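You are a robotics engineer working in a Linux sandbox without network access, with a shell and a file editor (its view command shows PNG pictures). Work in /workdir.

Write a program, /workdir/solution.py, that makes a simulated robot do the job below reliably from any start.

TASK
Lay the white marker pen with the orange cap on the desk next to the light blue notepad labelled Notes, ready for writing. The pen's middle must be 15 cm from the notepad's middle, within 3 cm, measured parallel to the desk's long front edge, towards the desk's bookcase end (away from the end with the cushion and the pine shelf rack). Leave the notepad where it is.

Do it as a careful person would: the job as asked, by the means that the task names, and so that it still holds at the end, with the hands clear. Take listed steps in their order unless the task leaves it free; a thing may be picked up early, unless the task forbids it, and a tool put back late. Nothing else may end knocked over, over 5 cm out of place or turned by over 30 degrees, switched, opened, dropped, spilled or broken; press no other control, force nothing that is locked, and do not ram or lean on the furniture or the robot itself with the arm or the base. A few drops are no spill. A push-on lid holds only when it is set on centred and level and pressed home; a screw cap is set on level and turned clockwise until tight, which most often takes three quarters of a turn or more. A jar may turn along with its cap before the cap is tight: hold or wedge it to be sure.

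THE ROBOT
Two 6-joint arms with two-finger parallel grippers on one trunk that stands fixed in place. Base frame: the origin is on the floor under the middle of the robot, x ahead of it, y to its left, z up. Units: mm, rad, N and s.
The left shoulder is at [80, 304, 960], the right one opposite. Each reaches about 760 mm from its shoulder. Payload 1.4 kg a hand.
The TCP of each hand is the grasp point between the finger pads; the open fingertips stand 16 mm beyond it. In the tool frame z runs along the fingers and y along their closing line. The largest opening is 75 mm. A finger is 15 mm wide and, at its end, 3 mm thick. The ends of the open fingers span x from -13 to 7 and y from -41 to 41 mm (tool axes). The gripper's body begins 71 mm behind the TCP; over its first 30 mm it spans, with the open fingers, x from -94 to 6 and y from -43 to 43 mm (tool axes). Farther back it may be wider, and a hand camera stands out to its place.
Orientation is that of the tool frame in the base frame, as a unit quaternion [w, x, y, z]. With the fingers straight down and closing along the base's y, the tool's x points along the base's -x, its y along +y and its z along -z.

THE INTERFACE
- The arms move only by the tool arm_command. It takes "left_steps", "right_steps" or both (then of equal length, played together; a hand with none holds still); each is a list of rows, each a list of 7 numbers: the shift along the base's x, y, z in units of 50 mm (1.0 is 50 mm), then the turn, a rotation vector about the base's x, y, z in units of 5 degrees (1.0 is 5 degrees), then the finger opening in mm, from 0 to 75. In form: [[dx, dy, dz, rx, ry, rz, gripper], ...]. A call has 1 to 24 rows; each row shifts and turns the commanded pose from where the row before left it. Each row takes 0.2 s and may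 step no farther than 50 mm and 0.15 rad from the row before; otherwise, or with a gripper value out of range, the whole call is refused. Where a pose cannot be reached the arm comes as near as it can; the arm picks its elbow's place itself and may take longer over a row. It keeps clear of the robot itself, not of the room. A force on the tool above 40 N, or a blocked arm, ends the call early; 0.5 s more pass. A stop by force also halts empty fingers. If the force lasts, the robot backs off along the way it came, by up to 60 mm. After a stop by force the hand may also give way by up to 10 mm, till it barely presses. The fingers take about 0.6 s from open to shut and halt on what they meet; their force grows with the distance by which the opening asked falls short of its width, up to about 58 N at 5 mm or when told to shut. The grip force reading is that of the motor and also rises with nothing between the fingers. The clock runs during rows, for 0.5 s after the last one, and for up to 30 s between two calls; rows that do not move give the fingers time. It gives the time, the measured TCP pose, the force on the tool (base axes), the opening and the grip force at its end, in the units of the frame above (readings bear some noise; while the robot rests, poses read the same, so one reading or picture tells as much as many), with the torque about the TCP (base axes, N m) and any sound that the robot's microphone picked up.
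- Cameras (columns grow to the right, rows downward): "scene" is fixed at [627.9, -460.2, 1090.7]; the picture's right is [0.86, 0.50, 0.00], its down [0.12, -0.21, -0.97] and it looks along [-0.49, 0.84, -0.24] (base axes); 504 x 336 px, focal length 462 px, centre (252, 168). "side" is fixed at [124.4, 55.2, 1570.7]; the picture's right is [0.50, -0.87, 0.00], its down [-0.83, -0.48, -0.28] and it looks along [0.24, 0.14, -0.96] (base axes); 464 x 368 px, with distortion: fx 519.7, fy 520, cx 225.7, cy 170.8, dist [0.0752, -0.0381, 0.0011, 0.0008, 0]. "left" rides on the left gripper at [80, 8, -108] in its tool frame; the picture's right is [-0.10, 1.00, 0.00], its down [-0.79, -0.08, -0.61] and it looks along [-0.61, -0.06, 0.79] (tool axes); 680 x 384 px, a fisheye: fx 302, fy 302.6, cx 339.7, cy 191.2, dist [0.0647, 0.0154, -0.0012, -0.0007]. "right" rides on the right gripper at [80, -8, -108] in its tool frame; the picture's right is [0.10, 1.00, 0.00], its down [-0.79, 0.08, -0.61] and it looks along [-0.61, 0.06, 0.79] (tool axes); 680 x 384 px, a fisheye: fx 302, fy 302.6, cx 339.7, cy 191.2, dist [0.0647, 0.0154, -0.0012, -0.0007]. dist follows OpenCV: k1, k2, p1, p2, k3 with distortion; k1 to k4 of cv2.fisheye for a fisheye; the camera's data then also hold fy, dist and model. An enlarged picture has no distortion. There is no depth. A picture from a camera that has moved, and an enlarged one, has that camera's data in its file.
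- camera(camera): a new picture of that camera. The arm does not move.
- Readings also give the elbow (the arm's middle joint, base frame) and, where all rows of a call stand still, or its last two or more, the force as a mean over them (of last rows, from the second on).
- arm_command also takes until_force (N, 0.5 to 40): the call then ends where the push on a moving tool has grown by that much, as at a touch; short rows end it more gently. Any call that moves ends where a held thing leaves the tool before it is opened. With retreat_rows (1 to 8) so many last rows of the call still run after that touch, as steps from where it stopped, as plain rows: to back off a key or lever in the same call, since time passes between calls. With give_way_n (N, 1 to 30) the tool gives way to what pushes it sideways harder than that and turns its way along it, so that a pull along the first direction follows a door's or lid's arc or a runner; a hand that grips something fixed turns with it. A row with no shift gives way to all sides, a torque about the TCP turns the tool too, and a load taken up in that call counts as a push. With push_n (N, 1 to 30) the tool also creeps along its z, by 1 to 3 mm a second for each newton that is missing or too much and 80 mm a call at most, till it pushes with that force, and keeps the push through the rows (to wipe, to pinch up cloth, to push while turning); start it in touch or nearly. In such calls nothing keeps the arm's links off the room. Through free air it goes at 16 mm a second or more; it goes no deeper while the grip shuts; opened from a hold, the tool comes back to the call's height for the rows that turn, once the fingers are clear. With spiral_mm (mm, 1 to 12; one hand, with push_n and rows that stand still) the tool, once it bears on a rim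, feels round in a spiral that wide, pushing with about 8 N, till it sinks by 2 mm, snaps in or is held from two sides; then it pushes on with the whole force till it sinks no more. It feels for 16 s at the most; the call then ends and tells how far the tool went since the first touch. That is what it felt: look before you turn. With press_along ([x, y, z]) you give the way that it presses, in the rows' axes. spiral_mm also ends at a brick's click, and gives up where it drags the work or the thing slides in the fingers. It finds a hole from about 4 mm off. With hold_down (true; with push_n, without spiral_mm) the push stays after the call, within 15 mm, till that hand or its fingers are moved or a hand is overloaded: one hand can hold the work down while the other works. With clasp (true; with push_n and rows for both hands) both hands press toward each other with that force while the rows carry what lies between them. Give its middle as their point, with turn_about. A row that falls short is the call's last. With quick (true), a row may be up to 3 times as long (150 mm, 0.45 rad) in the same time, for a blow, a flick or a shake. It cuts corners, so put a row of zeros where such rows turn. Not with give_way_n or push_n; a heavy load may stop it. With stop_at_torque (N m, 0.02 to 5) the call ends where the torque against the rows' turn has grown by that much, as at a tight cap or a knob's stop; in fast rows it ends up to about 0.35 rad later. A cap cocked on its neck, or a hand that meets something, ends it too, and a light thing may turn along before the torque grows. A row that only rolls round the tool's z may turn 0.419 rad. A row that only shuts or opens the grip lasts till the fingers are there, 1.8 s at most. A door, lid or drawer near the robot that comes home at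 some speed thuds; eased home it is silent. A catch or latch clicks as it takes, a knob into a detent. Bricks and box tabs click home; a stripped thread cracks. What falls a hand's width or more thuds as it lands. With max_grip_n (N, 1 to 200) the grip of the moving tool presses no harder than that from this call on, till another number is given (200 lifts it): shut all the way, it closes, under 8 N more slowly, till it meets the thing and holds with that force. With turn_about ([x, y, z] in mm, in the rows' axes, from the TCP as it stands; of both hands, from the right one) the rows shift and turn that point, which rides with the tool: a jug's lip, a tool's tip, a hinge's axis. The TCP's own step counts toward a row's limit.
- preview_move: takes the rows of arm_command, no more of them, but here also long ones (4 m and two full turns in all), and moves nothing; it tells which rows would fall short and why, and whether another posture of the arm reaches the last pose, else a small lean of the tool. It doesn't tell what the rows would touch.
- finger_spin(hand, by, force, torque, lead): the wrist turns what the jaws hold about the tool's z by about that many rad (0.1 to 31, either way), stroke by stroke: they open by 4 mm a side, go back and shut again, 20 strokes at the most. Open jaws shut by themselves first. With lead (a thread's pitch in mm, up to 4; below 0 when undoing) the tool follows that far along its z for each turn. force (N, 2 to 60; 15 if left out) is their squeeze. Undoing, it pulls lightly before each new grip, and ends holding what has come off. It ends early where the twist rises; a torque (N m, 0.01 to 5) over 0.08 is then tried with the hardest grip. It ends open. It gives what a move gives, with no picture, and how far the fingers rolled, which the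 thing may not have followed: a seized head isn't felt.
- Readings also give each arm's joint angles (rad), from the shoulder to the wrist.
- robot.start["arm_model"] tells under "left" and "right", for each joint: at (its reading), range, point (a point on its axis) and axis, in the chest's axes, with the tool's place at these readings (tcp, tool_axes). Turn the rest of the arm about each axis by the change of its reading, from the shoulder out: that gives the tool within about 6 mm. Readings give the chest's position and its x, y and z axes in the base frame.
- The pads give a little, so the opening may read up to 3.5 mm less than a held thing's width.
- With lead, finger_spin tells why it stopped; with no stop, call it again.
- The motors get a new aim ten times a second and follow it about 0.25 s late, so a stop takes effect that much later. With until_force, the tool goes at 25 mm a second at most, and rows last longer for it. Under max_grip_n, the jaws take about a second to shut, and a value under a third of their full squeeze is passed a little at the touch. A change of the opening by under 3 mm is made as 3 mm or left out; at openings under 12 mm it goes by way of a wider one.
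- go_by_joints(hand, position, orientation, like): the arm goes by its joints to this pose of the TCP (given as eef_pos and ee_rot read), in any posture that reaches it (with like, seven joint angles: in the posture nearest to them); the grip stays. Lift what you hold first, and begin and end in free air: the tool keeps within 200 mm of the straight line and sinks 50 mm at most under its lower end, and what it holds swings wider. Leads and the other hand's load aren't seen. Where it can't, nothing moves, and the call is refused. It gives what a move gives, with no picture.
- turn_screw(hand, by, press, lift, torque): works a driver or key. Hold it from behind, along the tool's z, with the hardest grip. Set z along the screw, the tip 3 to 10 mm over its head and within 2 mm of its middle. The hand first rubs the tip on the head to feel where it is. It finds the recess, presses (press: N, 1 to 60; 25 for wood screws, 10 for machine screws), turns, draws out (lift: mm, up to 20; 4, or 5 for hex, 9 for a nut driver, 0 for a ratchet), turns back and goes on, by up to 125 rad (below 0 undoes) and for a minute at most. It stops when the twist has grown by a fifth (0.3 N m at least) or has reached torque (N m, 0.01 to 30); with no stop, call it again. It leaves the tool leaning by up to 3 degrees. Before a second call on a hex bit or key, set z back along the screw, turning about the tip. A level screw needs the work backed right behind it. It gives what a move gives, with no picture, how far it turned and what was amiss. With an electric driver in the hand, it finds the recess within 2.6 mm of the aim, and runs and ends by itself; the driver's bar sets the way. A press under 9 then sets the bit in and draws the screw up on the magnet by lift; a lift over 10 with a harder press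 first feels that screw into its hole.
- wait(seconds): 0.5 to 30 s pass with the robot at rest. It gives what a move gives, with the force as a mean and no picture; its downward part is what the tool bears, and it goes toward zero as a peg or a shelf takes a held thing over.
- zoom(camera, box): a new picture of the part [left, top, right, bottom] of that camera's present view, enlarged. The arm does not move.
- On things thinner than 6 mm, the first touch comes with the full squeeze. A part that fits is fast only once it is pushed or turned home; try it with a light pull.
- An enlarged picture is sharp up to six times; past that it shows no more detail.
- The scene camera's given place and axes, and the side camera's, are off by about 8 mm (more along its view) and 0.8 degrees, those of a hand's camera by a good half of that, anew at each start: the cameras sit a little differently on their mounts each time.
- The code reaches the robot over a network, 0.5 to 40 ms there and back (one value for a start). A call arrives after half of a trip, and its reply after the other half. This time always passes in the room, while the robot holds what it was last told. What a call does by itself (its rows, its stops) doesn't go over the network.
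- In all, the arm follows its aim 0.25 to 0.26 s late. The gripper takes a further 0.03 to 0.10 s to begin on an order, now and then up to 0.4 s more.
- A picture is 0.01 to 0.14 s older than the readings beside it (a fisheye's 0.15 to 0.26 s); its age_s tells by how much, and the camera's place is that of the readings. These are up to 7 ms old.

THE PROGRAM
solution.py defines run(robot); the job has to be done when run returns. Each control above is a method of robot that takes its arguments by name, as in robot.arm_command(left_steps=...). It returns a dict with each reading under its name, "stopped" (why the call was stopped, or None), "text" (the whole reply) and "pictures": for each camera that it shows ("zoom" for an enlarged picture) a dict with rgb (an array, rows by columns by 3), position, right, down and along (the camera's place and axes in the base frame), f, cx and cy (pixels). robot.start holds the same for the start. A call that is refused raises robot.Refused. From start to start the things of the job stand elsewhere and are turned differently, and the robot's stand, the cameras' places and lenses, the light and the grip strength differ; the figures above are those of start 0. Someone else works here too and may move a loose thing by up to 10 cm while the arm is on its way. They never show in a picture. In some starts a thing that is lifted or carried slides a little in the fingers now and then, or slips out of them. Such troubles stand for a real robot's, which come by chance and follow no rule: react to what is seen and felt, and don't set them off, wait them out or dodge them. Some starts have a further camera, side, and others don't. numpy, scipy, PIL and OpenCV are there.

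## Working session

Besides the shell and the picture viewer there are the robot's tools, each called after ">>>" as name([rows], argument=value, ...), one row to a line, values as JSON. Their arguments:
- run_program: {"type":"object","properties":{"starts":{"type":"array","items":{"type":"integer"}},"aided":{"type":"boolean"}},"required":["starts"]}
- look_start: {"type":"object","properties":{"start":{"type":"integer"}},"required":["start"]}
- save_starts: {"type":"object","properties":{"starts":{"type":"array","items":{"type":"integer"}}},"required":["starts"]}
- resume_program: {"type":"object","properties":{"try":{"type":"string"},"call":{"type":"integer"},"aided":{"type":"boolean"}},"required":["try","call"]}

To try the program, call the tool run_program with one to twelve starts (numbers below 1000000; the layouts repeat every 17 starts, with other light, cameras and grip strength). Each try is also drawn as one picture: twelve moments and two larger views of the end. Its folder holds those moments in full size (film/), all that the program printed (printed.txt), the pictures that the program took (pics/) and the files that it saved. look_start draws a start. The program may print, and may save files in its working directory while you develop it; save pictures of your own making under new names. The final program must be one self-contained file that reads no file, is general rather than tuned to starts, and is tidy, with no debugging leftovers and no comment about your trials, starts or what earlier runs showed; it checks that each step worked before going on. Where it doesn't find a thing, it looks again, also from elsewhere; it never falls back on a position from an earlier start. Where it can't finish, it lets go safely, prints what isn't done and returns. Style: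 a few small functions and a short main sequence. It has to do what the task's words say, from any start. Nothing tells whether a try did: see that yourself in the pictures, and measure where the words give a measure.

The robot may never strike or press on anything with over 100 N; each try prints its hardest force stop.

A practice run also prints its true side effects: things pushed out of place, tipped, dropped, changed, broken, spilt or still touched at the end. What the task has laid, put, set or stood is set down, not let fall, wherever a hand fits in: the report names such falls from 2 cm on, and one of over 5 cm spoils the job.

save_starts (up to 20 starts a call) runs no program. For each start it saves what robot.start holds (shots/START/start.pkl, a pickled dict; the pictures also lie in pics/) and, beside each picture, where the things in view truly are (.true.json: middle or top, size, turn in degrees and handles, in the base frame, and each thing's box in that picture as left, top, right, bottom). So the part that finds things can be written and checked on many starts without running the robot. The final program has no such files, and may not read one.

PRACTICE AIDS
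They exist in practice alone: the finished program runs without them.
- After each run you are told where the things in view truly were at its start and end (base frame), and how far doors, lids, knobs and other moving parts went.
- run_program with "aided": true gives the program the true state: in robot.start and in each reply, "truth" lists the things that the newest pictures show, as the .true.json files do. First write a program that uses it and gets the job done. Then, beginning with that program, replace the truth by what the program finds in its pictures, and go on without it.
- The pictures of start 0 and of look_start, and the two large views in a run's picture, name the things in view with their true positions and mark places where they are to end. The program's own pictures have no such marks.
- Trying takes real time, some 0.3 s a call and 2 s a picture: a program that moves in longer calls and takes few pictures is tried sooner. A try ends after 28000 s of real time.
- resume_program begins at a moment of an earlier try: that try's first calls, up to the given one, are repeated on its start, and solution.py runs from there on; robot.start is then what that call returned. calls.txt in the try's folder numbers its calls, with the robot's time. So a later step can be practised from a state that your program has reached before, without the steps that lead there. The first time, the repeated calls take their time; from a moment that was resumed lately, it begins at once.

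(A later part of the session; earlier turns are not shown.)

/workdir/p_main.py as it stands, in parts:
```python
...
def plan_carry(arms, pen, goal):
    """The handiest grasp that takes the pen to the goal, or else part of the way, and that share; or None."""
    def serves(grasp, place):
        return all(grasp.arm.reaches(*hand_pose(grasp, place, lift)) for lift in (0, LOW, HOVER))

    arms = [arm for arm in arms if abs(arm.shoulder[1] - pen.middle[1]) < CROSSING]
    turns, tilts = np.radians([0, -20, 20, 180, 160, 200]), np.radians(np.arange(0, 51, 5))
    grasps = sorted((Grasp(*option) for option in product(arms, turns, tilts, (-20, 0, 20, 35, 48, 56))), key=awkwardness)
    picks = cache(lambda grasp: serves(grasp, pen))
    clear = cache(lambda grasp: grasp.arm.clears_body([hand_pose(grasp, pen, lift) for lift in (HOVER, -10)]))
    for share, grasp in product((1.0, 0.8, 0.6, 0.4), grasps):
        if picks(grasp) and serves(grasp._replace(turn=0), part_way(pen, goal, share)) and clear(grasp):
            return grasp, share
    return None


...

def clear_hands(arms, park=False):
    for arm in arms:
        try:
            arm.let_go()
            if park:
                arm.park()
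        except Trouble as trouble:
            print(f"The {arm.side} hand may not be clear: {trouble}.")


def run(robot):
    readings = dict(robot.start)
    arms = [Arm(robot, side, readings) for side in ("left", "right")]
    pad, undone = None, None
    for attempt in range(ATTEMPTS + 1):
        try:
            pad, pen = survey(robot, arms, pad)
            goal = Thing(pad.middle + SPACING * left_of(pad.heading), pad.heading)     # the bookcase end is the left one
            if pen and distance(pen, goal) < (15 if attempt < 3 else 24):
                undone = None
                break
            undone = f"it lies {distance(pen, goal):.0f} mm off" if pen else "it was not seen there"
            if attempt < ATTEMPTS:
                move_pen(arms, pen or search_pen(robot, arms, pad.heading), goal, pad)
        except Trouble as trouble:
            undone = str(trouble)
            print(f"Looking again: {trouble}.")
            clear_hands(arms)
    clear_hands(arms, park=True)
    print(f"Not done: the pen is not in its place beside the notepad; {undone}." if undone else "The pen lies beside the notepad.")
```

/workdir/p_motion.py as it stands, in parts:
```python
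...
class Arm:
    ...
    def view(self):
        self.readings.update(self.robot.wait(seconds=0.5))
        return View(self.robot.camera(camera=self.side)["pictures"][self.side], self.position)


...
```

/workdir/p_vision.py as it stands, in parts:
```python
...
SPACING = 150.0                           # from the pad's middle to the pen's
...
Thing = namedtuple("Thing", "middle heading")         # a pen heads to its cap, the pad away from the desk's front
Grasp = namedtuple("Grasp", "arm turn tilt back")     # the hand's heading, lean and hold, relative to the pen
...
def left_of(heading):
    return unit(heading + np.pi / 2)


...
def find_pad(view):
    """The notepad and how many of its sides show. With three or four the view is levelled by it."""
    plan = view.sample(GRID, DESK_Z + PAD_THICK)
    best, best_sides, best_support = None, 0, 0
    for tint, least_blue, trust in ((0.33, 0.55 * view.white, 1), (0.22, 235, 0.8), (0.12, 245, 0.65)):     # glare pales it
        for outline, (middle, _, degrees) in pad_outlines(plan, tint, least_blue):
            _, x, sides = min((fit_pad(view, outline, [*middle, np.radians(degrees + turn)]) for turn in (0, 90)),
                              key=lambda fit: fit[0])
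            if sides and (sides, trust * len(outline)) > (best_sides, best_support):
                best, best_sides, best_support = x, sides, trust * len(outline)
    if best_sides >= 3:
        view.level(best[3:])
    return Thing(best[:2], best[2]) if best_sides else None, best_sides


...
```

View /workdir/runs/018_start39/film.png

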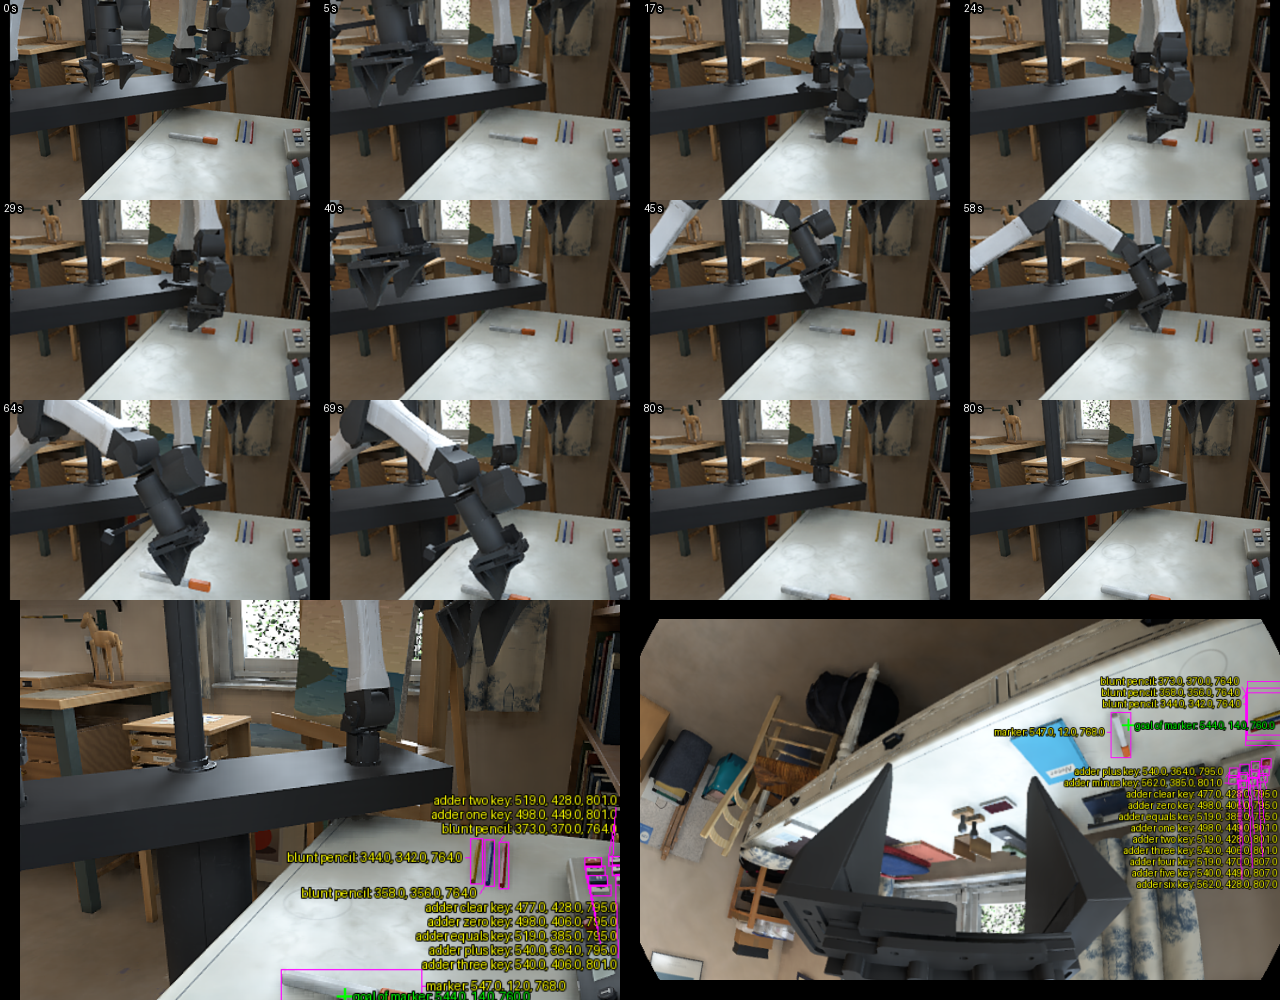

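```bash
cd /workdir && cat p_vision.py p_motion.py p_main.py > solution.py && awk 'length > 120 {print FILENAME": "FNR": "length": "$0}' p_vision.py p_motion.py p_main.py; python -m pyflakes solution.py 2>&1 | head; wc -l solution.py; python --version
```

```text
p_vision.py: 169: 124:     for tint, least_blue, trust in ((0.33, 0.55 * view.white, 1), (0.22, 235, 0.8), (0.12, 245, 0.65)):     # glare pales it
p_vision.py: 238: 123:     """For each orange patch: its pixel count and centre, the desk's brightness round it, and how unlike a cap it looks."""
p_vision.py: 287: 121:     border = cv2.Canny(gx.astype(np.int16), gy.astype(np.int16), 0.1 * view.white, 0.2 * view.white, L2gradient=True) > 0
p_main.py: 75: 122:     grasps = sorted((Grasp(*option) for option in product(arms, turns, tilts, (-20, 0, 20, 35, 48, 56))), key=awkwardness)
p_main.py: 182: 121:             goal = Thing(pad.middle + SPACING * left_of(pad.heading), pad.heading)     # the bookcase end is the left one
p_main.py: 194: 131:     print(f"Not done: the pen is not in its place beside the notepad; {undone}." if undone else "The pen lies beside the notepad.")
python3.13: No module named pyflakes
650 solution.py
Python 3.13.15
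```

```bash
cd /workdir && python - <<'EOF'
import re
def sub(path, old, new):
    s = open(path).read()
    assert s.count(old) == 1, (path, old, s.count(old))
    open(path, 'w').write(s.replace(old, new))

sub('p_vision.py', '''    best, best_sides, best_support = None, 0, 0
    for tint, least_blue, trust in ((0.33, 0.55 * view.white, 1), (0.22, 235, 0.8), (0.12, 245, 0.65)):     # glare pales it
''', '''    shades = (0.33, 0.55 * view.white, 1), (0.22, 235, 0.8), (0.12, 245, 0.65)     # from plain to paled by glare
    best, best_sides, best_support = None, 0, 0
    for tint, least_blue, trust in shades:
''')
sub('p_vision.py', '''"""For each orange patch: its pixel count and centre, the desk's brightness round it, and how unlike a cap it looks."""''',
 '''"""Each orange patch's pixel count and centre, the desk's brightness round it, and how unlike a cap it looks."""''')
sub('p_vision.py', '''    border = cv2.Canny(gx.astype(np.int16), gy.astype(np.int16), 0.1 * view.white, 0.2 * view.white, L2gradient=True) > 0
''', '''    border = cv2.Canny(np.int16(gx), np.int16(gy), 0.1 * view.white, 0.2 * view.white, L2gradient=True) > 0
''')
sub('p_main.py', '''    turns, tilts = np.radians([0, -20, 20, 180, 160, 200]), np.radians(np.arange(0, 51, 5))
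    grasps = sorted((Grasp(*option) for option in product(arms, turns, tilts, (-20, 0, 20, 35, 48, 56))), key=awkwardness)
''', '''    turns, tilts, backs = np.radians([0, -20, 20, 180, 160, 200]), np.radians(range(0, 51, 5)), (-20, 0, 20, 35, 48, 56)
    grasps = sorted((Grasp(*option) for option in product(arms, turns, tilts, backs)), key=awkwardness)
''')
sub('p_main.py', '''def clear_hands(arms, park=False):
''', '''def place_beside(pad):
    """The pen's place: along the desk's front edge towards the bookcase, which is at the sitter's left."""
    return Thing(pad.middle + SPACING * left_of(pad.heading), pad.heading)


def clear_hands(arms, park=False):
''')
sub('p_main.py', '''            goal = Thing(pad.middle + SPACING * left_of(pad.heading), pad.heading)     # the bookcase end is the left one
''', '''            goal = place_beside(pad)
''')
sub('p_main.py', '''            print(f"Looking again: {trouble}.")
''', '''            print(f"A step failed: {trouble}.")
''')
sub('p_main.py', '''    print(f"Not done: the pen is not in its place beside the notepad; {undone}." if undone else "The pen lies beside the notepad.")
''', '''    print(f"Not done: the pen is not in its place; {undone}." if undone else "The pen lies beside the notepad.")
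''')
EOF
cat p_vision.py p_motion.py p_main.py > solution.py && awk 'length > 120 {print FILENAME": "FNR": "length": "$0}' solution.py; python - <<'EOF'
import ast, re
src = open('/workdir/solution.py').read()
tree = ast.parse(src)
names = set()
for n in ast.walk(tree):
    if isinstance(n, (ast.FunctionDef, ast.ClassDef)): names.add(n.name)
    if isinstance(n, ast.Name) and isinstance(n.ctx, ast.Store): names.add(n.id)
    if isinstance(n, (ast.Import, ast.ImportFrom)):
        for a in n.names: names.add(a.asname or a.name)
    if isinstance(n, ast.arg): names.add(n.arg)
print("used once:", [n for n in sorted(names) if len(re.findall(r'\b' + re.escape(n) + r'\b', src)) < 2])
import numpy as np
print(np.int16(np.ones((2,2), np.float32)).dtype, np.radians(range(0, 51, 5))[:3])
EOF
grep -n "truth\|open(\|pickle" solution.py; md5sum solution.py
```

```text
used once: ['run']
int16 [0.         0.08726646 0.17453293]
7f25c220bf24171f280c4181db620975  solution.py
```

>>> run_program(starts=[102,103,104,105,106,107,108,109,110])

```text
start 102: the program ran to its end; ended at 47 s after 46 calls; force stops 0; side effects: none; picture: runs/019_start102/film.png
truly, at the start (base frame, mm): marker middle [349.0, 177.0, 768.0], turned -45.0 degrees; white desk wing top [707.0, 71.0, 760.0], turned -45.0 degrees; blunt pencil middle [309.0, 377.0, 764.0], turned 46.0 degrees; blunt pencil middle [323.0, 391.0, 764.0], turned 46.0 degrees; blunt pencil middle [337.0, 405.0, 764.0], turned 45.0 degrees; adder equals key middle [484.0, 420.0, 795.0], slid to -0.0 (shut 0.0, open 3.0); adder zero key middle [463.0, 442.0, 795.0], slid to -0.0 (shut 0.0, open 3.0); adder plus key middle [505.0, 399.0, 795.0], slid to -0.0 (shut 0.0, open 3.0); adder clear key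 middle [442.0, 463.0, 795.0], slid to -0.0 (shut 0.0, open 3.0); letter scale switch middle [557.0, 321.0, 793.0], slid to 0.0 (shut 0.0, open 14.0); adder three key middle [505.0, 442.0, 801.0], slid to -0.0 (shut 0.0, open 3.0); adder two key middle [484.0, 463.0, 801.0], slid to -0.0 (shut 0.0, open 3.0); adder minus key middle [526.0, 420.0, 801.0], slid to -0.0 (shut 0.0, open 3.0); adder one key middle [463.0, 484.0, 801.0], slid to -0.0 (shut 0.0, open 3.0); desk stamp drawer middle [442.0, 182.0, 650.0], slid to 0.0 (shut 0.0, open 360.0); adder six key middle [526.0, 463.0, 807.0], slid to -0.0 (shut 0.0, open 3.0)
truly, at the end (base frame, mm): marker middle [458.0, 81.0, 768.0], turned -42.0 degrees; white desk wing top [707.0, 71.0, 760.0], turned -45.0 degrees; blunt pencil middle [309.0, 377.0, 764.0], turned 46.0 degrees; blunt pencil middle [323.0, 391.0, 764.0], turned 46.0 degrees; blunt pencil middle [337.0, 405.0, 764.0], turned 45.0 degrees; adder clear key middle [442.0, 463.0, 795.0], slid to -0.0 (shut 0.0, open 3.0); adder zero key middle [463.0, 442.0, 795.0], slid to -0.0 (shut 0.0, open 3.0); adder equals key middle [484.0, 420.0, 795.0], slid to -0.0 (shut 0.0, open 3.0); adder plus key middle [505.0, 399.0, 795.0], slid to -0.0 (shut 0.0, open 3.0); adder one key middle [463.0, 484.0, 801.0], slid to -0.0 (shut 0.0, open 3.0); adder two key middle [484.0, 463.0, 801.0], slid to -0.0 (shut 0.0, open 3.0); adder three key middle [505.0, 442.0, 801.0], slid to -0.0 (shut 0.0, open 3.0); adder minus key middle [526.0, 420.0, 801.0], slid to -0.0 (shut 0.0, open 3.0); adder four key middle [484.0, 505.0, 807.0], slid to -0.0 (shut 0.0, open 3.0); adder five key middle [505.0, 484.0, 807.0], slid to -0.0 (shut 0.0, open 3.0); adder six key middle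 [526.0, 463.0, 807.0], slid to -0.0 (shut 0.0, open 3.0)
truly, parts that move: adder equals key slides from 0 (shut) to 3 (open) mm: -0 at the start, -0 to -0 on the way, -0 at the end; adder zero key slides from 0 (shut) to 3 (open) mm: -0 at the start, -0 to -0 on the way, -0 at the end; adder plus key slides from 0 (shut) to 3 (open) mm: -0 at the start, -0 to -0 on the way, -0 at the end; adder clear key slides from 0 (shut) to 3 (open) mm: -0 at the start, -0 to -0 on the way, -0 at the end; letter scale switch slides from 0 (shut) to 14 (open) mm: 0 at the start, 0 to 0 on the way, 0 at the end; adder three key slides from 0 (shut) to 3 (open) mm: -0 at the start, -0 to -0 on the way, -0 at the end; adder two key slides from 0 (shut) to 3 (open) mm: -0 at the start, -0 to -0 on the way, -0 at the end; adder minus key slides from 0 (shut) to 3 (open) mm: -0 at the start, -0 to -0 on the way, -0 at the end
The pen lies beside the notepad.

start 103: the program ran to its end; ended at 48 s after 46 calls; force stops 0; side effects: none; picture: runs/019_start103/film.png
truly, at the start (base frame, mm): marker middle [537.0, -49.0, 768.0], turned -45.0 degrees; white desk wing top [707.0, 71.0, 760.0], turned -45.0 degrees; blunt pencil middle [309.0, 377.0, 764.0], turned 46.0 degrees; blunt pencil middle [323.0, 391.0, 764.0], turned 46.0 degrees; blunt pencil middle [337.0, 405.0, 764.0], turned 46.0 degrees; desk stamp drawer middle [442.0, 182.0, 650.0], slid to 0.0 (shut 0.0, open 360.0); letter scale switch middle [557.0, 321.0, 793.0], slid to 0.0 (shut 0.0, open 14.0); jotter middle [621.0, -121.0, 764.0], turned -45.0 degrees; adder plus key middle [505.0, 399.0, 795.0], slid to -0.0 (shut 0.0, open 3.0); adder equals key middle [484.0, 421.0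, 795.0], slid to -0.0 (shut 0.0, open 3.0); adder zero key middle [463.0, 442.0, 795.0], slid to -0.0 (shut 0.0, open 3.0); tare key middle [642.0, 239.0, 789.0], slid to -0.0 (shut 0.0, open 3.0); adder clear key middle [441.0, 463.0, 795.0], slid to -0.0 (shut 0.0, open 3.0); adder minus key middle [526.0, 421.0, 801.0], slid to -0.0 (shut 0.0, open 3.0); adder three key middle [505.0, 442.0, 801.0], slid to -0.0 (shut 0.0, open 3.0); adder two key middle [484.0, 463.0, 801.0], slid to -0.0 (shut 0.0, open 3.0)
truly, at the end (base frame, mm): marker middle [515.0, -9.0, 768.0], turned -45.0 degrees; white desk wing top [707.0, 71.0, 760.0], turned -45.0 degrees; blunt pencil middle [309.0, 377.0, 764.0], turned 46.0 degrees; blunt pencil middle [323.0, 391.0, 764.0], turned 46.0 degrees; blunt pencil middle [337.0, 405.0, 764.0], turned 46.0 degrees; adder clear key middle [441.0, 463.0, 795.0], slid to -0.0 (shut 0.0, open 3.0); adder zero key middle [463.0, 442.0, 795.0], slid to -0.0 (shut 0.0, open 3.0); adder equals key middle [484.0, 421.0, 795.0], slid to -0.0 (shut 0.0, open 3.0); adder plus key middle [505.0, 399.0, 795.0], slid to -0.0 (shut 0.0, open 3.0); adder one key middle [463.0, 484.0, 801.0], slid to -0.0 (shut 0.0, open 3.0); adder two key middle [484.0, 463.0, 801.0], slid to -0.0 (shut 0.0, open 3.0); adder three key middle [505.0, 442.0, 801.0], slid to -0.0 (shut 0.0, open 3.0); adder minus key middle [526.0, 421.0, 801.0], slid to -0.0 (shut 0.0, open 3.0); adder four key middle [484.0, 505.0, 807.0], slid to -0.0 (shut 0.0, open 3.0); adder five key middle [505.0, 484.0, 807.0], slid to -0.0 (shut 0.0, open 3.0); adder six key middle [526.0, 463.0, 807.0], slid to -0.0 (shut 0.0, open 3.0)
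truly, parts that move: desk stamp drawer slides from 0 (shut) to 360 (open) mm: 0 at the start, 0 to 0 on the way, 0 at the end; letter scale switch slides from 0 (shut) to 14 (open) mm: 0 at the start, 0 to 0 on the way, 0 at the end; adder plus key slides from 0 (shut) to 3 (open) mm: -0 at the start, -0 to -0 on the way, -0 at the end; adder equals key slides from 0 (shut) to 3 (open) mm: -0 at the start, -0 to -0 on the way, -0 at the end; adder zero key slides from 0 (shut) to 3 (open) mm: -0 at the start, -0 to -0 on the way, -0 at the end; tare key slides from 0 (shut) to 3 (open) mm: -0 at the start, -0 to -0 on the way, -0 at the end; adder clear key slides from 0 (shut) to 3 (open) mm: -0 at the start, -0 to -0 on the way, -0 at the end; adder minus key slides from 0 (shut) to 3 (open) mm: -0 at the start, -0 to -0 on the way, -0 at the end
The pen lies beside the notepad.

start 104: the program ran to its end; ended at 105 s after 107 calls; force stops 0; side effects: none; picture: runs/019_start104/film.png
truly, at the start (base frame, mm): marker middle [555.0, 37.0, 768.0], turned -45.0 degrees; white desk wing top [742.0, 35.0, 760.0], turned -45.0 degrees; blunt pencil middle [344.0, 342.0, 764.0], turned 46.0 degrees; blunt pencil middle [359.0, 356.0, 764.0], turned 46.0 degrees; blunt pencil middle [373.0, 370.0, 764.0], turned 45.0 degrees; letter scale switch middle [592.0, 285.0, 793.0], slid to 0.0 (shut 0.0, open 14.0); desk stamp drawer middle [477.0, 146.0, 650.0], slid to 0.0 (shut 0.0, open 360.0); adder plus key middle [541.0, 364.0, 795.0], slid to -0.0 (shut 0.0, open 3.0); adder equals key middle [519.0, 385.0, 795.0], slid to -0.0 (shut 0.0, open 3.0); adder zero key middle [498.0, 406.0, 795.0], slid to -0.0 (shut 0.0, open 3.0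); adder clear key middle [477.0, 427.0, 795.0], slid to -0.0 (shut 0.0, open 3.0); adder minus key middle [562.0, 385.0, 801.0], slid to -0.0 (shut 0.0, open 3.0); adder three key middle [541.0, 406.0, 801.0], slid to -0.0 (shut 0.0, open 3.0); tare key middle [678.0, 204.0, 789.0], slid to -0.0 (shut 0.0, open 3.0); adder two key middle [519.0, 427.0, 801.0], slid to -0.0 (shut 0.0, open 3.0); adder one key middle [498.0, 449.0, 801.0], slid to -0.0 (shut 0.0, open 3.0)
truly, at the end (base frame, mm): marker middle [558.0, -123.0, 768.0], turned -46.0 degrees; white desk wing top [742.0, 35.0, 760.0], turned -45.0 degrees; blunt pencil middle [344.0, 342.0, 764.0], turned 46.0 degrees; blunt pencil middle [359.0, 356.0, 764.0], turned 46.0 degrees; blunt pencil middle [373.0, 370.0, 764.0], turned 45.0 degrees; adder clear key middle [477.0, 427.0, 795.0], slid to -0.0 (shut 0.0, open 3.0); adder zero key middle [498.0, 406.0, 795.0], slid to -0.0 (shut 0.0, open 3.0); adder equals key middle [519.0, 385.0, 795.0], slid to -0.0 (shut 0.0, open 3.0); adder one key middle [498.0, 449.0, 801.0], slid to -0.0 (shut 0.0, open 3.0); adder two key middle [519.0, 427.0, 801.0], slid to -0.0 (shut 0.0, open 3.0); adder plus key middle [541.0, 364.0, 795.0], slid to -0.0 (shut 0.0, open 3.0); adder three key middle [541.0, 406.0, 801.0], slid to -0.0 (shut 0.0, open 3.0); adder four key middle [519.0, 470.0, 807.0], slid to -0.0 (shut 0.0, open 3.0); adder five key middle [541.0, 449.0, 807.0], slid to -0.0 (shut 0.0, open 3.0); adder minus key middle [562.0, 385.0, 801.0], slid to -0.0 (shut 0.0, open 3.0); adder six key middle [562.0, 427.0, 807.0], slid to -0.0 (shut 0.0, open 3.0)
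truly, parts that move: letter scale switch slides from 0 (shut) to 14 (open) mm: 0 at the start, 0 to 0 on the way, 0 at the end; desk stamp drawer slides from 0 (shut) to 360 (open) mm: 0 at the start, 0 to 0 on the way, 0 at the end; adder plus key slides from 0 (shut) to 3 (open) mm: -0 at the start, -0 to -0 on the way, -0 at the end; adder equals key slides from 0 (shut) to 3 (open) mm: -0 at the start, -0 to -0 on the way, -0 at the end; adder zero key slides from 0 (shut) to 3 (open) mm: -0 at the start, -0 to -0 on the way, -0 at the end; adder clear key slides from 0 (shut) to 3 (open) mm: -0 at the start, -0 to -0 on the way, -0 at the end; adder minus key slides from 0 (shut) to 3 (open) mm: -0 at the start, -0 to -0 on the way, -0 at the end; adder three key slides from 0 (shut) to 3 (open) mm: -0 at the start, -0 to -0 on the way, -0 at the end
A step failed: the pen was not under the hand.
The pen lies beside the notepad.

start 105: the program ran to its end; ended at 89 s after 84 calls; force stops 0; side effects: none; picture: runs/019_start105/film.png
truly, at the start (base frame, mm): marker middle [651.0, 14.0, 768.0], turned -45.0 degrees; white desk wing top [778.0, 71.0, 760.0], turned -45.0 degrees; blunt pencil middle [380.0, 377.0, 764.0], turned 46.0 degrees; blunt pencil middle [394.0, 391.0, 764.0], turned 46.0 degrees; desk stamp drawer middle [513.0, 182.0, 650.0], slid to 0.0 (shut 0.0, open 360.0); blunt pencil middle [408.0, 405.0, 764.0], turned 45.0 degrees; letter scale switch middle [628.0, 321.0, 793.0], slid to 0.0 (shut 0.0, open 14.0); adder plus key middle [576.0, 399.0, 795.0], slid to -0.0 (shut 0.0, open 3.0); jotter middle [733.0, -162.0, 764.0], turned -45.0 degrees; adder equals key middle [555.0, 420.0, 795.0], slid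 to -0.0 (shut 0.0, open 3.0); adder zero key middle [533.0, 442.0, 795.0], slid to -0.0 (shut 0.0, open 3.0); adder clear key middle [512.0, 463.0, 795.0], slid to -0.0 (shut 0.0, open 3.0); tare key middle [713.0, 239.0, 789.0], slid to -0.0 (shut 0.0, open 3.0); adder minus key middle [597.0, 420.0, 801.0], slid to -0.0 (shut 0.0, open 3.0); adder three key middle [576.0, 442.0, 801.0], slid to -0.0 (shut 0.0, open 3.0); adder two key middle [555.0, 463.0, 801.0], slid to -0.0 (shut 0.0, open 3.0)
truly, at the end (base frame, mm): marker middle [639.0, -52.0, 768.0], turned -44.0 degrees; white desk wing top [778.0, 71.0, 760.0], turned -45.0 degrees; blunt pencil middle [380.0, 377.0, 764.0], turned 46.0 degrees; blunt pencil middle [394.0, 391.0, 764.0], turned 46.0 degrees; blunt pencil middle [408.0, 405.0, 764.0], turned 45.0 degrees; adder clear key middle [512.0, 463.0, 795.0], slid to -0.0 (shut 0.0, open 3.0); adder zero key middle [533.0, 442.0, 795.0], slid to -0.0 (shut 0.0, open 3.0); adder equals key middle [555.0, 420.0, 795.0], slid to -0.0 (shut 0.0, open 3.0); adder one key middle [533.0, 484.0, 801.0], slid to -0.0 (shut 0.0, open 3.0); adder two key middle [555.0, 463.0, 801.0], slid to -0.0 (shut 0.0, open 3.0); adder plus key middle [576.0, 399.0, 795.0], slid to -0.0 (shut 0.0, open 3.0); adder three key middle [576.0, 442.0, 801.0], slid to -0.0 (shut 0.0, open 3.0); adder four key middle [555.0, 505.0, 807.0], slid to -0.0 (shut 0.0, open 3.0); adder minus key middle [597.0, 420.0, 801.0], slid to -0.0 (shut 0.0, open 3.0); adder five key middle [576.0, 484.0, 807.0], slid to -0.0 (shut 0.0, open 3.0); adder six key middle [597.0, 463.0, 807.0], slid to -0.0 (shut 0.0, open 3.0)
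truly, parts that move: desk stamp drawer slides from 0 (shut) to 360 (open) mm: 0 at the start, 0 to 0 on the way, 0 at the end; letter scale switch slides from 0 (shut) to 14 (open) mm: 0 at the start, 0 to 0 on the way, 0 at the end; adder plus key slides from 0 (shut) to 3 (open) mm: -0 at the start, -0 to -0 on the way, -0 at the end; adder equals key slides from 0 (shut) to 3 (open) mm: -0 at the start, -0 to -0 on the way, -0 at the end; adder zero key slides from 0 (shut) to 3 (open) mm: -0 at the start, -0 to -0 on the way, -0 at the end; adder clear key slides from 0 (shut) to 3 (open) mm: -0 at the start, -0 to -0 on the way, -0 at the end; tare key slides from 0 (shut) to 3 (open) mm: -0 at the start, -0 to -0 on the way, -0 at the end; adder minus key slides from 0 (shut) to 3 (open) mm: -0 at the start, -0 to -0 on the way, -0 at the end
A step failed: the pen was not under the hand.
A step failed: the right arm was stopped in row 4 (right hand): the held thing left the tool; the commanded pose is now the measured one.
The pen lies beside the notepad.

start 106: the program ran to its end; ended at 81 s after 77 calls; force stops 0; side effects: none; picture: runs/019_start106/film.png
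truly, at the start (base frame, mm): marker middle [423.0, 127.0, 768.0], turned -45.0 degrees; white desk wing top [742.0, 36.0, 760.0], turned -45.0 degrees; blunt pencil middle [358.0, 356.0, 764.0], turned 46.0 degrees; blunt pencil middle [373.0, 370.0, 764.0], turned 46.0 degrees; blunt pencil middle [344.0, 342.0, 764.0], turned 46.0 degrees; adder clear key middle [477.0, 428.0, 795.0], slid to -0.0 (shut 0.0, open 3.0); adder one key middle [498.0, 449.0, 801.0], slid to -0.0 (shut 0.0, open 3.0); pencil sharpener middle [466.0, 594.0, 822.0], turned -45.0 degrees; shavings drawer middle [450.0, 578.0, 784.0], slid to 0.0 (shut 0.0, open 56.0); adder zero key middle [498.0, 406.0, 795.0], slid to -0.0 (shut 0.0, open 3.0); adder four key middle [519.0, 470.0, 807.0], slid to -0.0 (shut 0.0, open 3.0); adder two key middle [519.0, 428.0, 801.0], slid to -0.0 (shut 0.0, open 3.0); adder equals key middle [519.0, 385.0, 795.0], slid to -0.0 (shut 0.0, open 3.0); adder five key middle [540.0, 449.0, 807.0], slid to -0.0 (shut 0.0, open 3.0); adder seven key middle [540.0, 491.0, 813.0], slid to -0.0 (shut 0.0, open 3.0); adder three key middle [540.0, 406.0, 801.0], slid to -0.0 (shut 0.0, open 3.0)
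truly, at the end (base frame, mm): marker middle [662.0, -188.0, 768.0], turned -45.0 degrees; white desk wing top [742.0, 36.0, 760.0], turned -45.0 degrees; blunt pencil middle [344.0, 342.0, 764.0], turned 46.0 degrees; blunt pencil middle [358.0, 356.0, 764.0], turned 46.0 degrees; blunt pencil middle [373.0, 370.0, 764.0], turned 46.0 degrees; adder clear key middle [477.0, 428.0, 795.0], slid to -0.0 (shut 0.0, open 3.0); adder zero key middle [498.0, 406.0, 795.0], slid to -0.0 (shut 0.0, open 3.0); adder one key middle [498.0, 449.0, 801.0], slid to -0.0 (shut 0.0, open 3.0); adder equals key middle [519.0, 385.0, 795.0], slid to -0.0 (shut 0.0, open 3.0); adder two key middle [519.0, 428.0, 801.0], slid to -0.0 (shut 0.0, open 3.0); adder plus key middle [540.0, 364.0, 795.0], slid to -0.0 (shut 0.0, open 3.0); adder three key middle [540.0, 406.0, 801.0], slid to -0.0 (shut 0.0, open 3.0); adder four key middle [519.0, 470.0, 807.0], slid to -0.0 (shut 0.0, open 3.0); adder five key middle [540.0, 449.0, 807.0], slid to -0.0 (shut 0.0, open 3.0); adder minus key middle [562.0, 385.0, 801.0], slid to -0.0 (shut 0.0, open 3.0); adder six key middle [562.0, 428.0, 807.0], slid to -0.0 (shut 0.0, open 3.0)
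truly, parts that move: adder clear key slides from 0 (shut) to 3 (open) mm: -0 at the start, -0 to -0 on the way, -0 at the end; adder one key slides from 0 (shut) to 3 (open) mm: -0 at the start, -0 to -0 on the way, -0 at the end; shavings drawer slides from 0 (shut) to 56 (open) mm: 0 at the start, 0 to 0 on the way, 0 at the end; adder zero key slides from 0 (shut) to 3 (open) mm: -0 at the start, -0 to -0 on the way, -0 at the end; adder four key slides from 0 (shut) to 3 (open) mm: -0 at the start, -0 to -0 on the way, -0 at the end; adder two key slides from 0 (shut) to 3 (open) mm: -0 at the start, -0 to -0 on the way, -0 at the end; adder equals key slides from 0 (shut) to 3 (open) mm: -0 at the start, -0 to -0 on the way, -0 at the end; adder five key slides from 0 (shut) to 3 (open) mm: -0 at the start, -0 to -0 on the way, -0 at the end
The pen lies beside the notepad.

start 107: the program ran to its end; ended at 42 s after 39 calls; force stops 0; side effects: none; picture: runs/019_start107/film.png
truly, at the start (base frame, mm): marker middle [344.0, 178.0, 768.0], turned -45.0 degrees; white desk wing top [742.0, 35.0, 760.0], turned -45.0 degrees; blunt pencil middle [344.0, 342.0, 764.0], turned 46.0 degrees; blunt pencil middle [359.0, 356.0, 764.0], turned 46.0 degrees; blunt pencil middle [373.0, 370.0, 764.0], turned 45.0 degrees; adder zero key middle [498.0, 406.0, 795.0], slid to -0.0 (shut 0.0, open 3.0); adder equals key middle [519.0, 385.0, 795.0], slid to -0.0 (shut 0.0, open 3.0); adder clear key middle [477.0, 427.0, 795.0], slid to -0.0 (shut 0.0, open 3.0); adder plus key middle [541.0, 364.0, 795.0], slid to -0.0 (shut 0.0, open 3.0); letter scale switch middle [592.0, 285.0, 793.0], slid to 0.0 (shut 0.0, open 14.0); adder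 two key middle [519.0, 427.0, 801.0], slid to -0.0 (shut 0.0, open 3.0); adder three key middle [541.0, 406.0, 801.0], slid to -0.0 (shut 0.0, open 3.0); adder one key middle [498.0, 449.0, 801.0], slid to -0.0 (shut 0.0, open 3.0); adder minus key middle [562.0, 385.0, 801.0], slid to -0.0 (shut 0.0, open 3.0); adder five key middle [541.0, 449.0, 807.0], slid to -0.0 (shut 0.0, open 3.0); adder six key middle [562.0, 427.0, 807.0], slid to -0.0 (shut 0.0, open 3.0)
truly, at the end (base frame, mm): marker middle [550.0, 12.0, 768.0], turned -44.0 degrees; white desk wing top [742.0, 35.0, 760.0], turned -45.0 degrees; blunt pencil middle [344.0, 342.0, 764.0], turned 46.0 degrees; blunt pencil middle [359.0, 356.0, 764.0], turned 46.0 degrees; blunt pencil middle [373.0, 370.0, 764.0], turned 45.0 degrees; adder clear key middle [477.0, 427.0, 795.0], slid to -0.0 (shut 0.0, open 3.0); adder zero key middle [498.0, 406.0, 795.0], slid to -0.0 (shut 0.0, open 3.0); adder equals key middle [519.0, 385.0, 795.0], slid to -0.0 (shut 0.0, open 3.0); adder one key middle [498.0, 449.0, 801.0], slid to -0.0 (shut 0.0, open 3.0); adder two key middle [519.0, 427.0, 801.0], slid to -0.0 (shut 0.0, open 3.0); adder plus key middle [541.0, 364.0, 795.0], slid to -0.0 (shut 0.0, open 3.0); adder three key middle [541.0, 406.0, 801.0], slid to -0.0 (shut 0.0, open 3.0); adder four key middle [519.0, 470.0, 807.0], slid to -0.0 (shut 0.0, open 3.0); adder five key middle [541.0, 449.0, 807.0], slid to -0.0 (shut 0.0, open 3.0); adder minus key middle [562.0, 385.0, 801.0], slid to -0.0 (shut 0.0, open 3.0); adder six key middle [562.0, 427.0, 807.0], slid to -0.0 (shut 0.0, open 3.0)
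truly, parts that move: adder zero key slides from 0 (shut) to 3 (open) mm: -0 at the start, -0 to -0 on the way, -0 at the end; adder equals key slides from 0 (shut) to 3 (open) mm: -0 at the start, -0 to -0 on the way, -0 at the end; adder clear key slides from 0 (shut) to 3 (open) mm: -0 at the start, -0 to -0 on the way, -0 at the end; adder plus key slides from 0 (shut) to 3 (open) mm: -0 at the start, -0 to -0 on the way, -0 at the end; letter scale switch slides from 0 (shut) to 14 (open) mm: 0 at the start, 0 to 0 on the way, 0 at the end; adder two key slides from 0 (shut) to 3 (open) mm: -0 at the start, -0 to -0 on the way, -0 at the end; adder three key slides from 0 (shut) to 3 (open) mm: -0 at the start, -0 to -0 on the way, -0 at the end; adder one key slides from 0 (shut) to 3 (open) mm: -0 at the start, -0 to -0 on the way, -0 at the end
The pen lies beside the notepad.

start 108: the program ran to its end; ended at 43 s after 43 calls; force stops 0; side effects: none; picture: runs/019_start108/film.png
truly, at the start (base frame, mm): marker middle [351.0, 153.0, 768.0], turned -45.0 degrees; white desk wing top [707.0, 71.0, 760.0], turned -45.0 degrees; blunt pencil middle [309.0, 377.0, 764.0], turned 46.0 degrees; blunt pencil middle [323.0, 391.0, 764.0], turned 46.0 degrees; blunt pencil middle [337.0, 405.0, 764.0], turned 45.0 degrees; adder equals key middle [484.0, 420.0, 795.0], slid to -0.0 (shut 0.0, open 3.0); adder plus key middle [505.0, 399.0, 795.0], slid to -0.0 (shut 0.0, open 3.0); adder zero key middle [463.0, 442.0, 795.0], slid to -0.0 (shut 0.0, open 3.0); letter scale switch middle [557.0, 321.0, 793.0], slid to 0.0 (shut 0.0, open 14.0); adder clear key middle [442.0, 463.0, 795.0], slid to -0.0 (shut 0.0, open 3.0);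 adder three key middle [505.0, 442.0, 801.0], slid to -0.0 (shut 0.0, open 3.0); adder minus key middle [526.0, 420.0, 801.0], slid to -0.0 (shut 0.0, open 3.0); adder two key middle [484.0, 463.0, 801.0], slid to -0.0 (shut 0.0, open 3.0); adder one key middle [463.0, 484.0, 801.0], slid to -0.0 (shut 0.0, open 3.0); adder six key middle [526.0, 463.0, 807.0], slid to -0.0 (shut 0.0, open 3.0); adder times key middle [548.0, 442.0, 807.0], slid to -0.0 (shut 0.0, open 3.0)
truly, at the end (base frame, mm): marker middle [556.0, 40.0, 768.0], turned -46.0 degrees; white desk wing top [707.0, 71.0, 760.0], turned -45.0 degrees; blunt pencil middle [309.0, 377.0, 764.0], turned 46.0 degrees; blunt pencil middle [323.0, 391.0, 764.0], turned 46.0 degrees; blunt pencil middle [337.0, 405.0, 764.0], turned 45.0 degrees; adder clear key middle [442.0, 463.0, 795.0], slid to -0.0 (shut 0.0, open 3.0); adder zero key middle [463.0, 442.0, 795.0], slid to -0.0 (shut 0.0, open 3.0); adder equals key middle [484.0, 420.0, 795.0], slid to -0.0 (shut 0.0, open 3.0); adder plus key middle [505.0, 399.0, 795.0], slid to -0.0 (shut 0.0, open 3.0); adder one key middle [463.0, 484.0, 801.0], slid to -0.0 (shut 0.0, open 3.0); adder two key middle [484.0, 463.0, 801.0], slid to -0.0 (shut 0.0, open 3.0); adder three key middle [505.0, 442.0, 801.0], slid to -0.0 (shut 0.0, open 3.0); adder minus key middle [526.0, 420.0, 801.0], slid to -0.0 (shut 0.0, open 3.0); adder four key middle [484.0, 505.0, 807.0], slid to -0.0 (shut 0.0, open 3.0); adder five key middle [505.0, 484.0, 807.0], slid to -0.0 (shut 0.0, open 3.0); adder six key middle [526.0, 463.0, 807.0], slid to -0.0 (shut 0.0, open 3.0)
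truly, parts that move: adder equals key slides from 0 (shut) to 3 (open) mm: -0 at the start, -0 to -0 on the way, -0 at the end; adder plus key slides from 0 (shut) to 3 (open) mm: -0 at the start, -0 to -0 on the way, -0 at the end; adder zero key slides from 0 (shut) to 3 (open) mm: -0 at the start, -0 to -0 on the way, -0 at the end; letter scale switch slides from 0 (shut) to 14 (open) mm: 0 at the start, 0 to 0 on the way, 0 at the end; adder clear key slides from 0 (shut) to 3 (open) mm: -0 at the start, -0 to -0 on the way, -0 at the end; adder three key slides from 0 (shut) to 3 (open) mm: -0 at the start, -0 to -0 on the way, -0 at the end; adder minus key slides from 0 (shut) to 3 (open) mm: -0 at the start, -0 to -0 on the way, -0 at the end; adder two key slides from 0 (shut) to 3 (open) mm: -0 at the start, -0 to -0 on the way, -0 at the end
The pen lies beside the notepad.

start 109: the program ran to its end; ended at 99 s after 96 calls; force stops 0; side effects: none; picture: runs/019_start109/film.png
truly, at the start (base frame, mm): marker middle [683.0, -4.0, 768.0], turned -45.0 degrees; white desk wing top [742.0, 35.0, 760.0], turned -45.0 degrees; blunt pencil middle [344.0, 342.0, 764.0], turned 46.0 degrees; blunt pencil middle [359.0, 356.0, 764.0], turned 46.0 degrees; blunt pencil middle [373.0, 370.0, 764.0], turned 45.0 degrees; letter scale switch middle [592.0, 285.0, 793.0], slid to 0.0 (shut 0.0, open 14.0); desk stamp drawer middle [477.0, 146.0, 650.0], slid to 0.0 (shut 0.0, open 360.0); adder plus key middle [541.0, 364.0, 795.0], slid to -0.0 (shut 0.0, open 3.0); adder equals key middle [519.0, 385.0, 795.0], slid to -0.0 (shut 0.0, open 3.0); adder zero key middle [498.0, 406.0, 795.0], slid to -0.0 (shut 0.0, open 3.0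); adder clear key middle [477.0, 427.0, 795.0], slid to -0.0 (shut 0.0, open 3.0); adder minus key middle [562.0, 385.0, 801.0], slid to -0.0 (shut 0.0, open 3.0); adder three key middle [541.0, 406.0, 801.0], slid to -0.0 (shut 0.0, open 3.0); adder two key middle [519.0, 427.0, 801.0], slid to -0.0 (shut 0.0, open 3.0); adder one key middle [498.0, 449.0, 801.0], slid to -0.0 (shut 0.0, open 3.0); tare key middle [678.0, 204.0, 789.0], slid to -0.0 (shut 0.0, open 3.0)
truly, at the end (base frame, mm): marker middle [617.0, -82.0, 768.0], turned -44.0 degrees; white desk wing top [742.0, 35.0, 760.0], turned -45.0 degrees; blunt pencil middle [344.0, 342.0, 764.0], turned 46.0 degrees; blunt pencil middle [359.0, 356.0, 764.0], turned 46.0 degrees; blunt pencil middle [373.0, 370.0, 764.0], turned 45.0 degrees; adder clear key middle [477.0, 427.0, 795.0], slid to -0.0 (shut 0.0, open 3.0); adder zero key middle [498.0, 406.0, 795.0], slid to -0.0 (shut 0.0, open 3.0); adder one key middle [498.0, 449.0, 801.0], slid to -0.0 (shut 0.0, open 3.0); adder equals key middle [519.0, 385.0, 795.0], slid to -0.0 (shut 0.0, open 3.0); adder two key middle [519.0, 427.0, 801.0], slid to -0.0 (shut 0.0, open 3.0); adder plus key middle [541.0, 364.0, 795.0], slid to -0.0 (shut 0.0, open 3.0); adder three key middle [541.0, 406.0, 801.0], slid to -0.0 (shut 0.0, open 3.0); adder four key middle [519.0, 470.0, 807.0], slid to -0.0 (shut 0.0, open 3.0); adder five key middle [541.0, 449.0, 807.0], slid to -0.0 (shut 0.0, open 3.0); adder minus key middle [562.0, 385.0, 801.0], slid to -0.0 (shut 0.0, open 3.0); adder six key middle [562.0, 427.0, 807.0], slid to -0.0 (shut 0.0, open 3.0)
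truly, parts that move: letter scale switch slides from 0 (shut) to 14 (open) mm: 0 at the start, 0 to 0 on the way, 0 at the end; desk stamp drawer slides from 0 (shut) to 360 (open) mm: 0 at the start, 0 to 0 on the way, 0 at the end; adder plus key slides from 0 (shut) to 3 (open) mm: -0 at the start, -0 to -0 on the way, -0 at the end; adder equals key slides from 0 (shut) to 3 (open) mm: -0 at the start, -0 to -0 on the way, -0 at the end; adder zero key slides from 0 (shut) to 3 (open) mm: -0 at the start, -0 to -0 on the way, -0 at the end; adder clear key slides from 0 (shut) to 3 (open) mm: -0 at the start, -0 to -0 on the way, -0 at the end; adder minus key slides from 0 (shut) to 3 (open) mm: -0 at the start, -0 to -0 on the way, -0 at the end; adder three key slides from 0 (shut) to 3 (open) mm: -0 at the start, -0 to -0 on the way, -0 at the end
A step failed: the pen was not under the hand.
The pen lies beside the notepad.

start 110: the program ran to its end; ended at 56 s after 48 calls; force stops 0; side effects: none; picture: runs/019_start110/film.png
truly, at the start (base frame, mm): marker middle [335.0, 276.0, 768.0], turned -45.0 degrees; white desk wing top [778.0, 71.0, 760.0], turned -45.0 degrees; blunt pencil middle [380.0, 377.0, 764.0], turned 46.0 degrees; blunt pencil middle [394.0, 391.0, 764.0], turned 46.0 degrees; blunt pencil middle [408.0, 405.0, 764.0], turned 45.0 degrees; adder clear key middle [512.0, 463.0, 795.0], slid to -0.0 (shut 0.0, open 3.0); adder zero key middle [533.0, 442.0, 795.0], slid to -0.0 (shut 0.0, open 3.0); adder equals key middle [555.0, 420.0, 795.0], slid to -0.0 (shut 0.0, open 3.0); adder plus key middle [576.0, 399.0, 795.0], slid to -0.0 (shut 0.0, open 3.0); adder one key middle [533.0, 484.0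, 801.0], slid to -0.0 (shut 0.0, open 3.0); adder two key middle [555.0, 463.0, 801.0], slid to -0.0 (shut 0.0, open 3.0); adder three key middle [576.0, 442.0, 801.0], slid to -0.0 (shut 0.0, open 3.0); adder minus key middle [597.0, 420.0, 801.0], slid to -0.0 (shut 0.0, open 3.0); adder four key middle [555.0, 505.0, 807.0], slid to -0.0 (shut 0.0, open 3.0); letter scale switch middle [628.0, 321.0, 793.0], slid to 0.0 (shut 0.0, open 14.0); adder five key middle [576.0, 484.0, 807.0], slid to -0.0 (shut 0.0, open 3.0)
truly, at the end (base frame, mm): marker middle [559.0, 139.0, 768.0], turned -44.0 degrees; white desk wing top [778.0, 71.0, 760.0], turned -45.0 degrees; blunt pencil middle [380.0, 377.0, 764.0], turned 46.0 degrees; blunt pencil middle [394.0, 391.0, 764.0], turned 46.0 degrees; blunt pencil middle [408.0, 405.0, 764.0], turned 45.0 degrees; adder clear key middle [512.0, 463.0, 795.0], slid to -0.0 (shut 0.0, open 3.0); adder zero key middle [533.0, 442.0, 795.0], slid to -0.0 (shut 0.0, open 3.0); adder equals key middle [555.0, 420.0, 795.0], slid to -0.0 (shut 0.0, open 3.0); adder one key middle [533.0, 484.0, 801.0], slid to -0.0 (shut 0.0, open 3.0); adder two key middle [555.0, 463.0, 801.0], slid to -0.0 (shut 0.0, open 3.0); adder plus key middle [576.0, 399.0, 795.0], slid to -0.0 (shut 0.0, open 3.0); adder three key middle [576.0, 442.0, 801.0], slid to -0.0 (shut 0.0, open 3.0); adder four key middle [555.0, 505.0, 807.0], slid to -0.0 (shut 0.0, open 3.0); adder minus key middle [597.0, 420.0, 801.0], slid to -0.0 (shut 0.0, open 3.0); adder five key middle [576.0, 484.0, 807.0], slid to -0.0 (shut 0.0, open 3.0); adder six key middle [597.0, 463.0, 807.0], slid to -0.0 (shut 0.0, open 3.0)
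truly, parts that move: adder clear key slides from 0 (shut) to 3 (open) mm: -0 at the start, -0 to -0 on the way, -0 at the end; adder zero key slides from 0 (shut) to 3 (open) mm: -0 at the start, -0 to -0 on the way, -0 at the end; adder equals key slides from 0 (shut) to 3 (open) mm: -0 at the start, -0 to -0 on the way, -0 at the end; adder plus key slides from 0 (shut) to 3 (open) mm: -0 at the start, -0 to -0 on the way, -0 at the end; adder one key slides from 0 (shut) to 3 (open) mm: -0 at the start, -0 to -0 on the way, -0 at the end; adder two key slides from 0 (shut) to 3 (open) mm: -0 at the start, -0 to -0 on the way, -0 at the end; adder three key slides from 0 (shut) to 3 (open) mm: -0 at the start, -0 to -0 on the way, -0 at the end; adder minus key slides from 0 (shut) to 3 (open) mm: -0 at the start, -0 to -0 on the way, -0 at the end
The pen lies beside the notepad.
```

```bash
cd /workdir && cat > dist.py <<'EOF'
import sys, numpy as np
PAD = {0:(561,-26),1:(621,-122),2:(660,-231),3:(733,-162),4:(752,-294),5:(650,-92),6:(656,-62),7:(715,-190),8:(663,26),9:(517,28),10:(522,-238),11:(583,-84),12:(617,-138),13:(671,-71),14:(721,-153),15:(695,-267),16:(573,-49)}
for item in sys.argv[1:]:
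    s, x, y = map(int, item.split(','))
    l = s % 17
    along = np.array([0, 1.0]) if l == 10 else np.array([-1, 1]) / 2 ** .5
    d = np.array([x, y]) - PAD[l]
    print(s, 'layout', l, 'along %.0f' % (d @ along), 'across %.0f' % (d @ [along[1], -along[0]]), 'off goal %.0f' % np.linalg.norm(d - 150 * along))
EOF
python dist.py 102,458,81 103,515,-9 104,558,-123 105,639,-52 106,662,-188 107,550,12 108,556,40 109,617,-82 110,559,139; ls runs/019_start105 runs/019_start105/pics; cut -c1-260 runs/019_start105/calls.txt | sed -n 15,60p
```

```text
102 layout 0 along 148 across 3 off goal 3
103 layout 1 along 155 across 5 off goal 7
104 layout 2 along 148 across 4 off goal 5
105 layout 3 along 144 across 11 off goal 13
106 layout 4 along 139 across 11 off goal 16
107 layout 5 along 144 across 3 off goal 6
108 layout 6 along 143 across 1 off goal 7
109 layout 7 along 146 across 7 off goal 8
110 layout 8 along 153 across 6 off goal 7
runs/019_start105:
calls.txt
film
film.png
pics
printed.txt
solution.py

runs/019_start105/pics:
000_left.json
000_left.png
000_right.json
000_right.png
000_scene.json
000_scene.png
000_side.json
000_side.png
001_side.json
001_side.png
006_right.json
006_right.png
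011_right.json
011_right.png
015_right.json
015_right.png
020_right.json
020_right.png
023_right.json
023_right.png
028_right.json
028_right.png
034_right.json
034_right.png
043_right.json
043_right.png
053_right.json
053_right.png
056_right.json
056_right.png
061_right.json
061_right.png
067_right.json
067_right.png
076_right.json
076_right.png
084_right.json
084_right.png
097_right.json
097_right.png
15 17.7 s arm_command
16 18.8 s wait
17 18.8 s camera
18 20.3 s arm_command
19 21.3 s wait
20 21.3 s camera
21 23.7 s preview_move
22 26.1 s arm_command
23 27.1 s wait
24 27.2 s camera
25 28.4 s preview_move
26 29.5 s arm_command
27 30.4 s arm_command
28 31.4 s wait
29 31.4 s camera
30 32.3 s arm_command
31 33.8 s arm_command
32 34.5 s arm_command
33 35.3 s arm_command
34 36.0 s arm_command
35 36.8 s arm_command
36 37.8 s wait
37 37.8 s camera
38 40.0 s arm_command
39 41.7 s arm_command
40 42.8 s arm_command
41 43.7 s arm_command
42 44.6 s arm_command
43 47.3 s arm_command
44 48.3 s wait
45 48.3 s camera
46 49.7 s arm_command
47 50.8 s wait
48 50.8 s camera
49 53.3 s preview_move
50 55.2 s arm_command
51 56.2 s wait
52 56.2 s camera
53 57.9 s preview_move
54 59.0 s arm_command
55 59.8 s arm_command
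56 60.9 s wait
57 60.9 s camera
58 61.8 s arm_command
59 62.9 s arm_command
60 63.6 s arm_command
```

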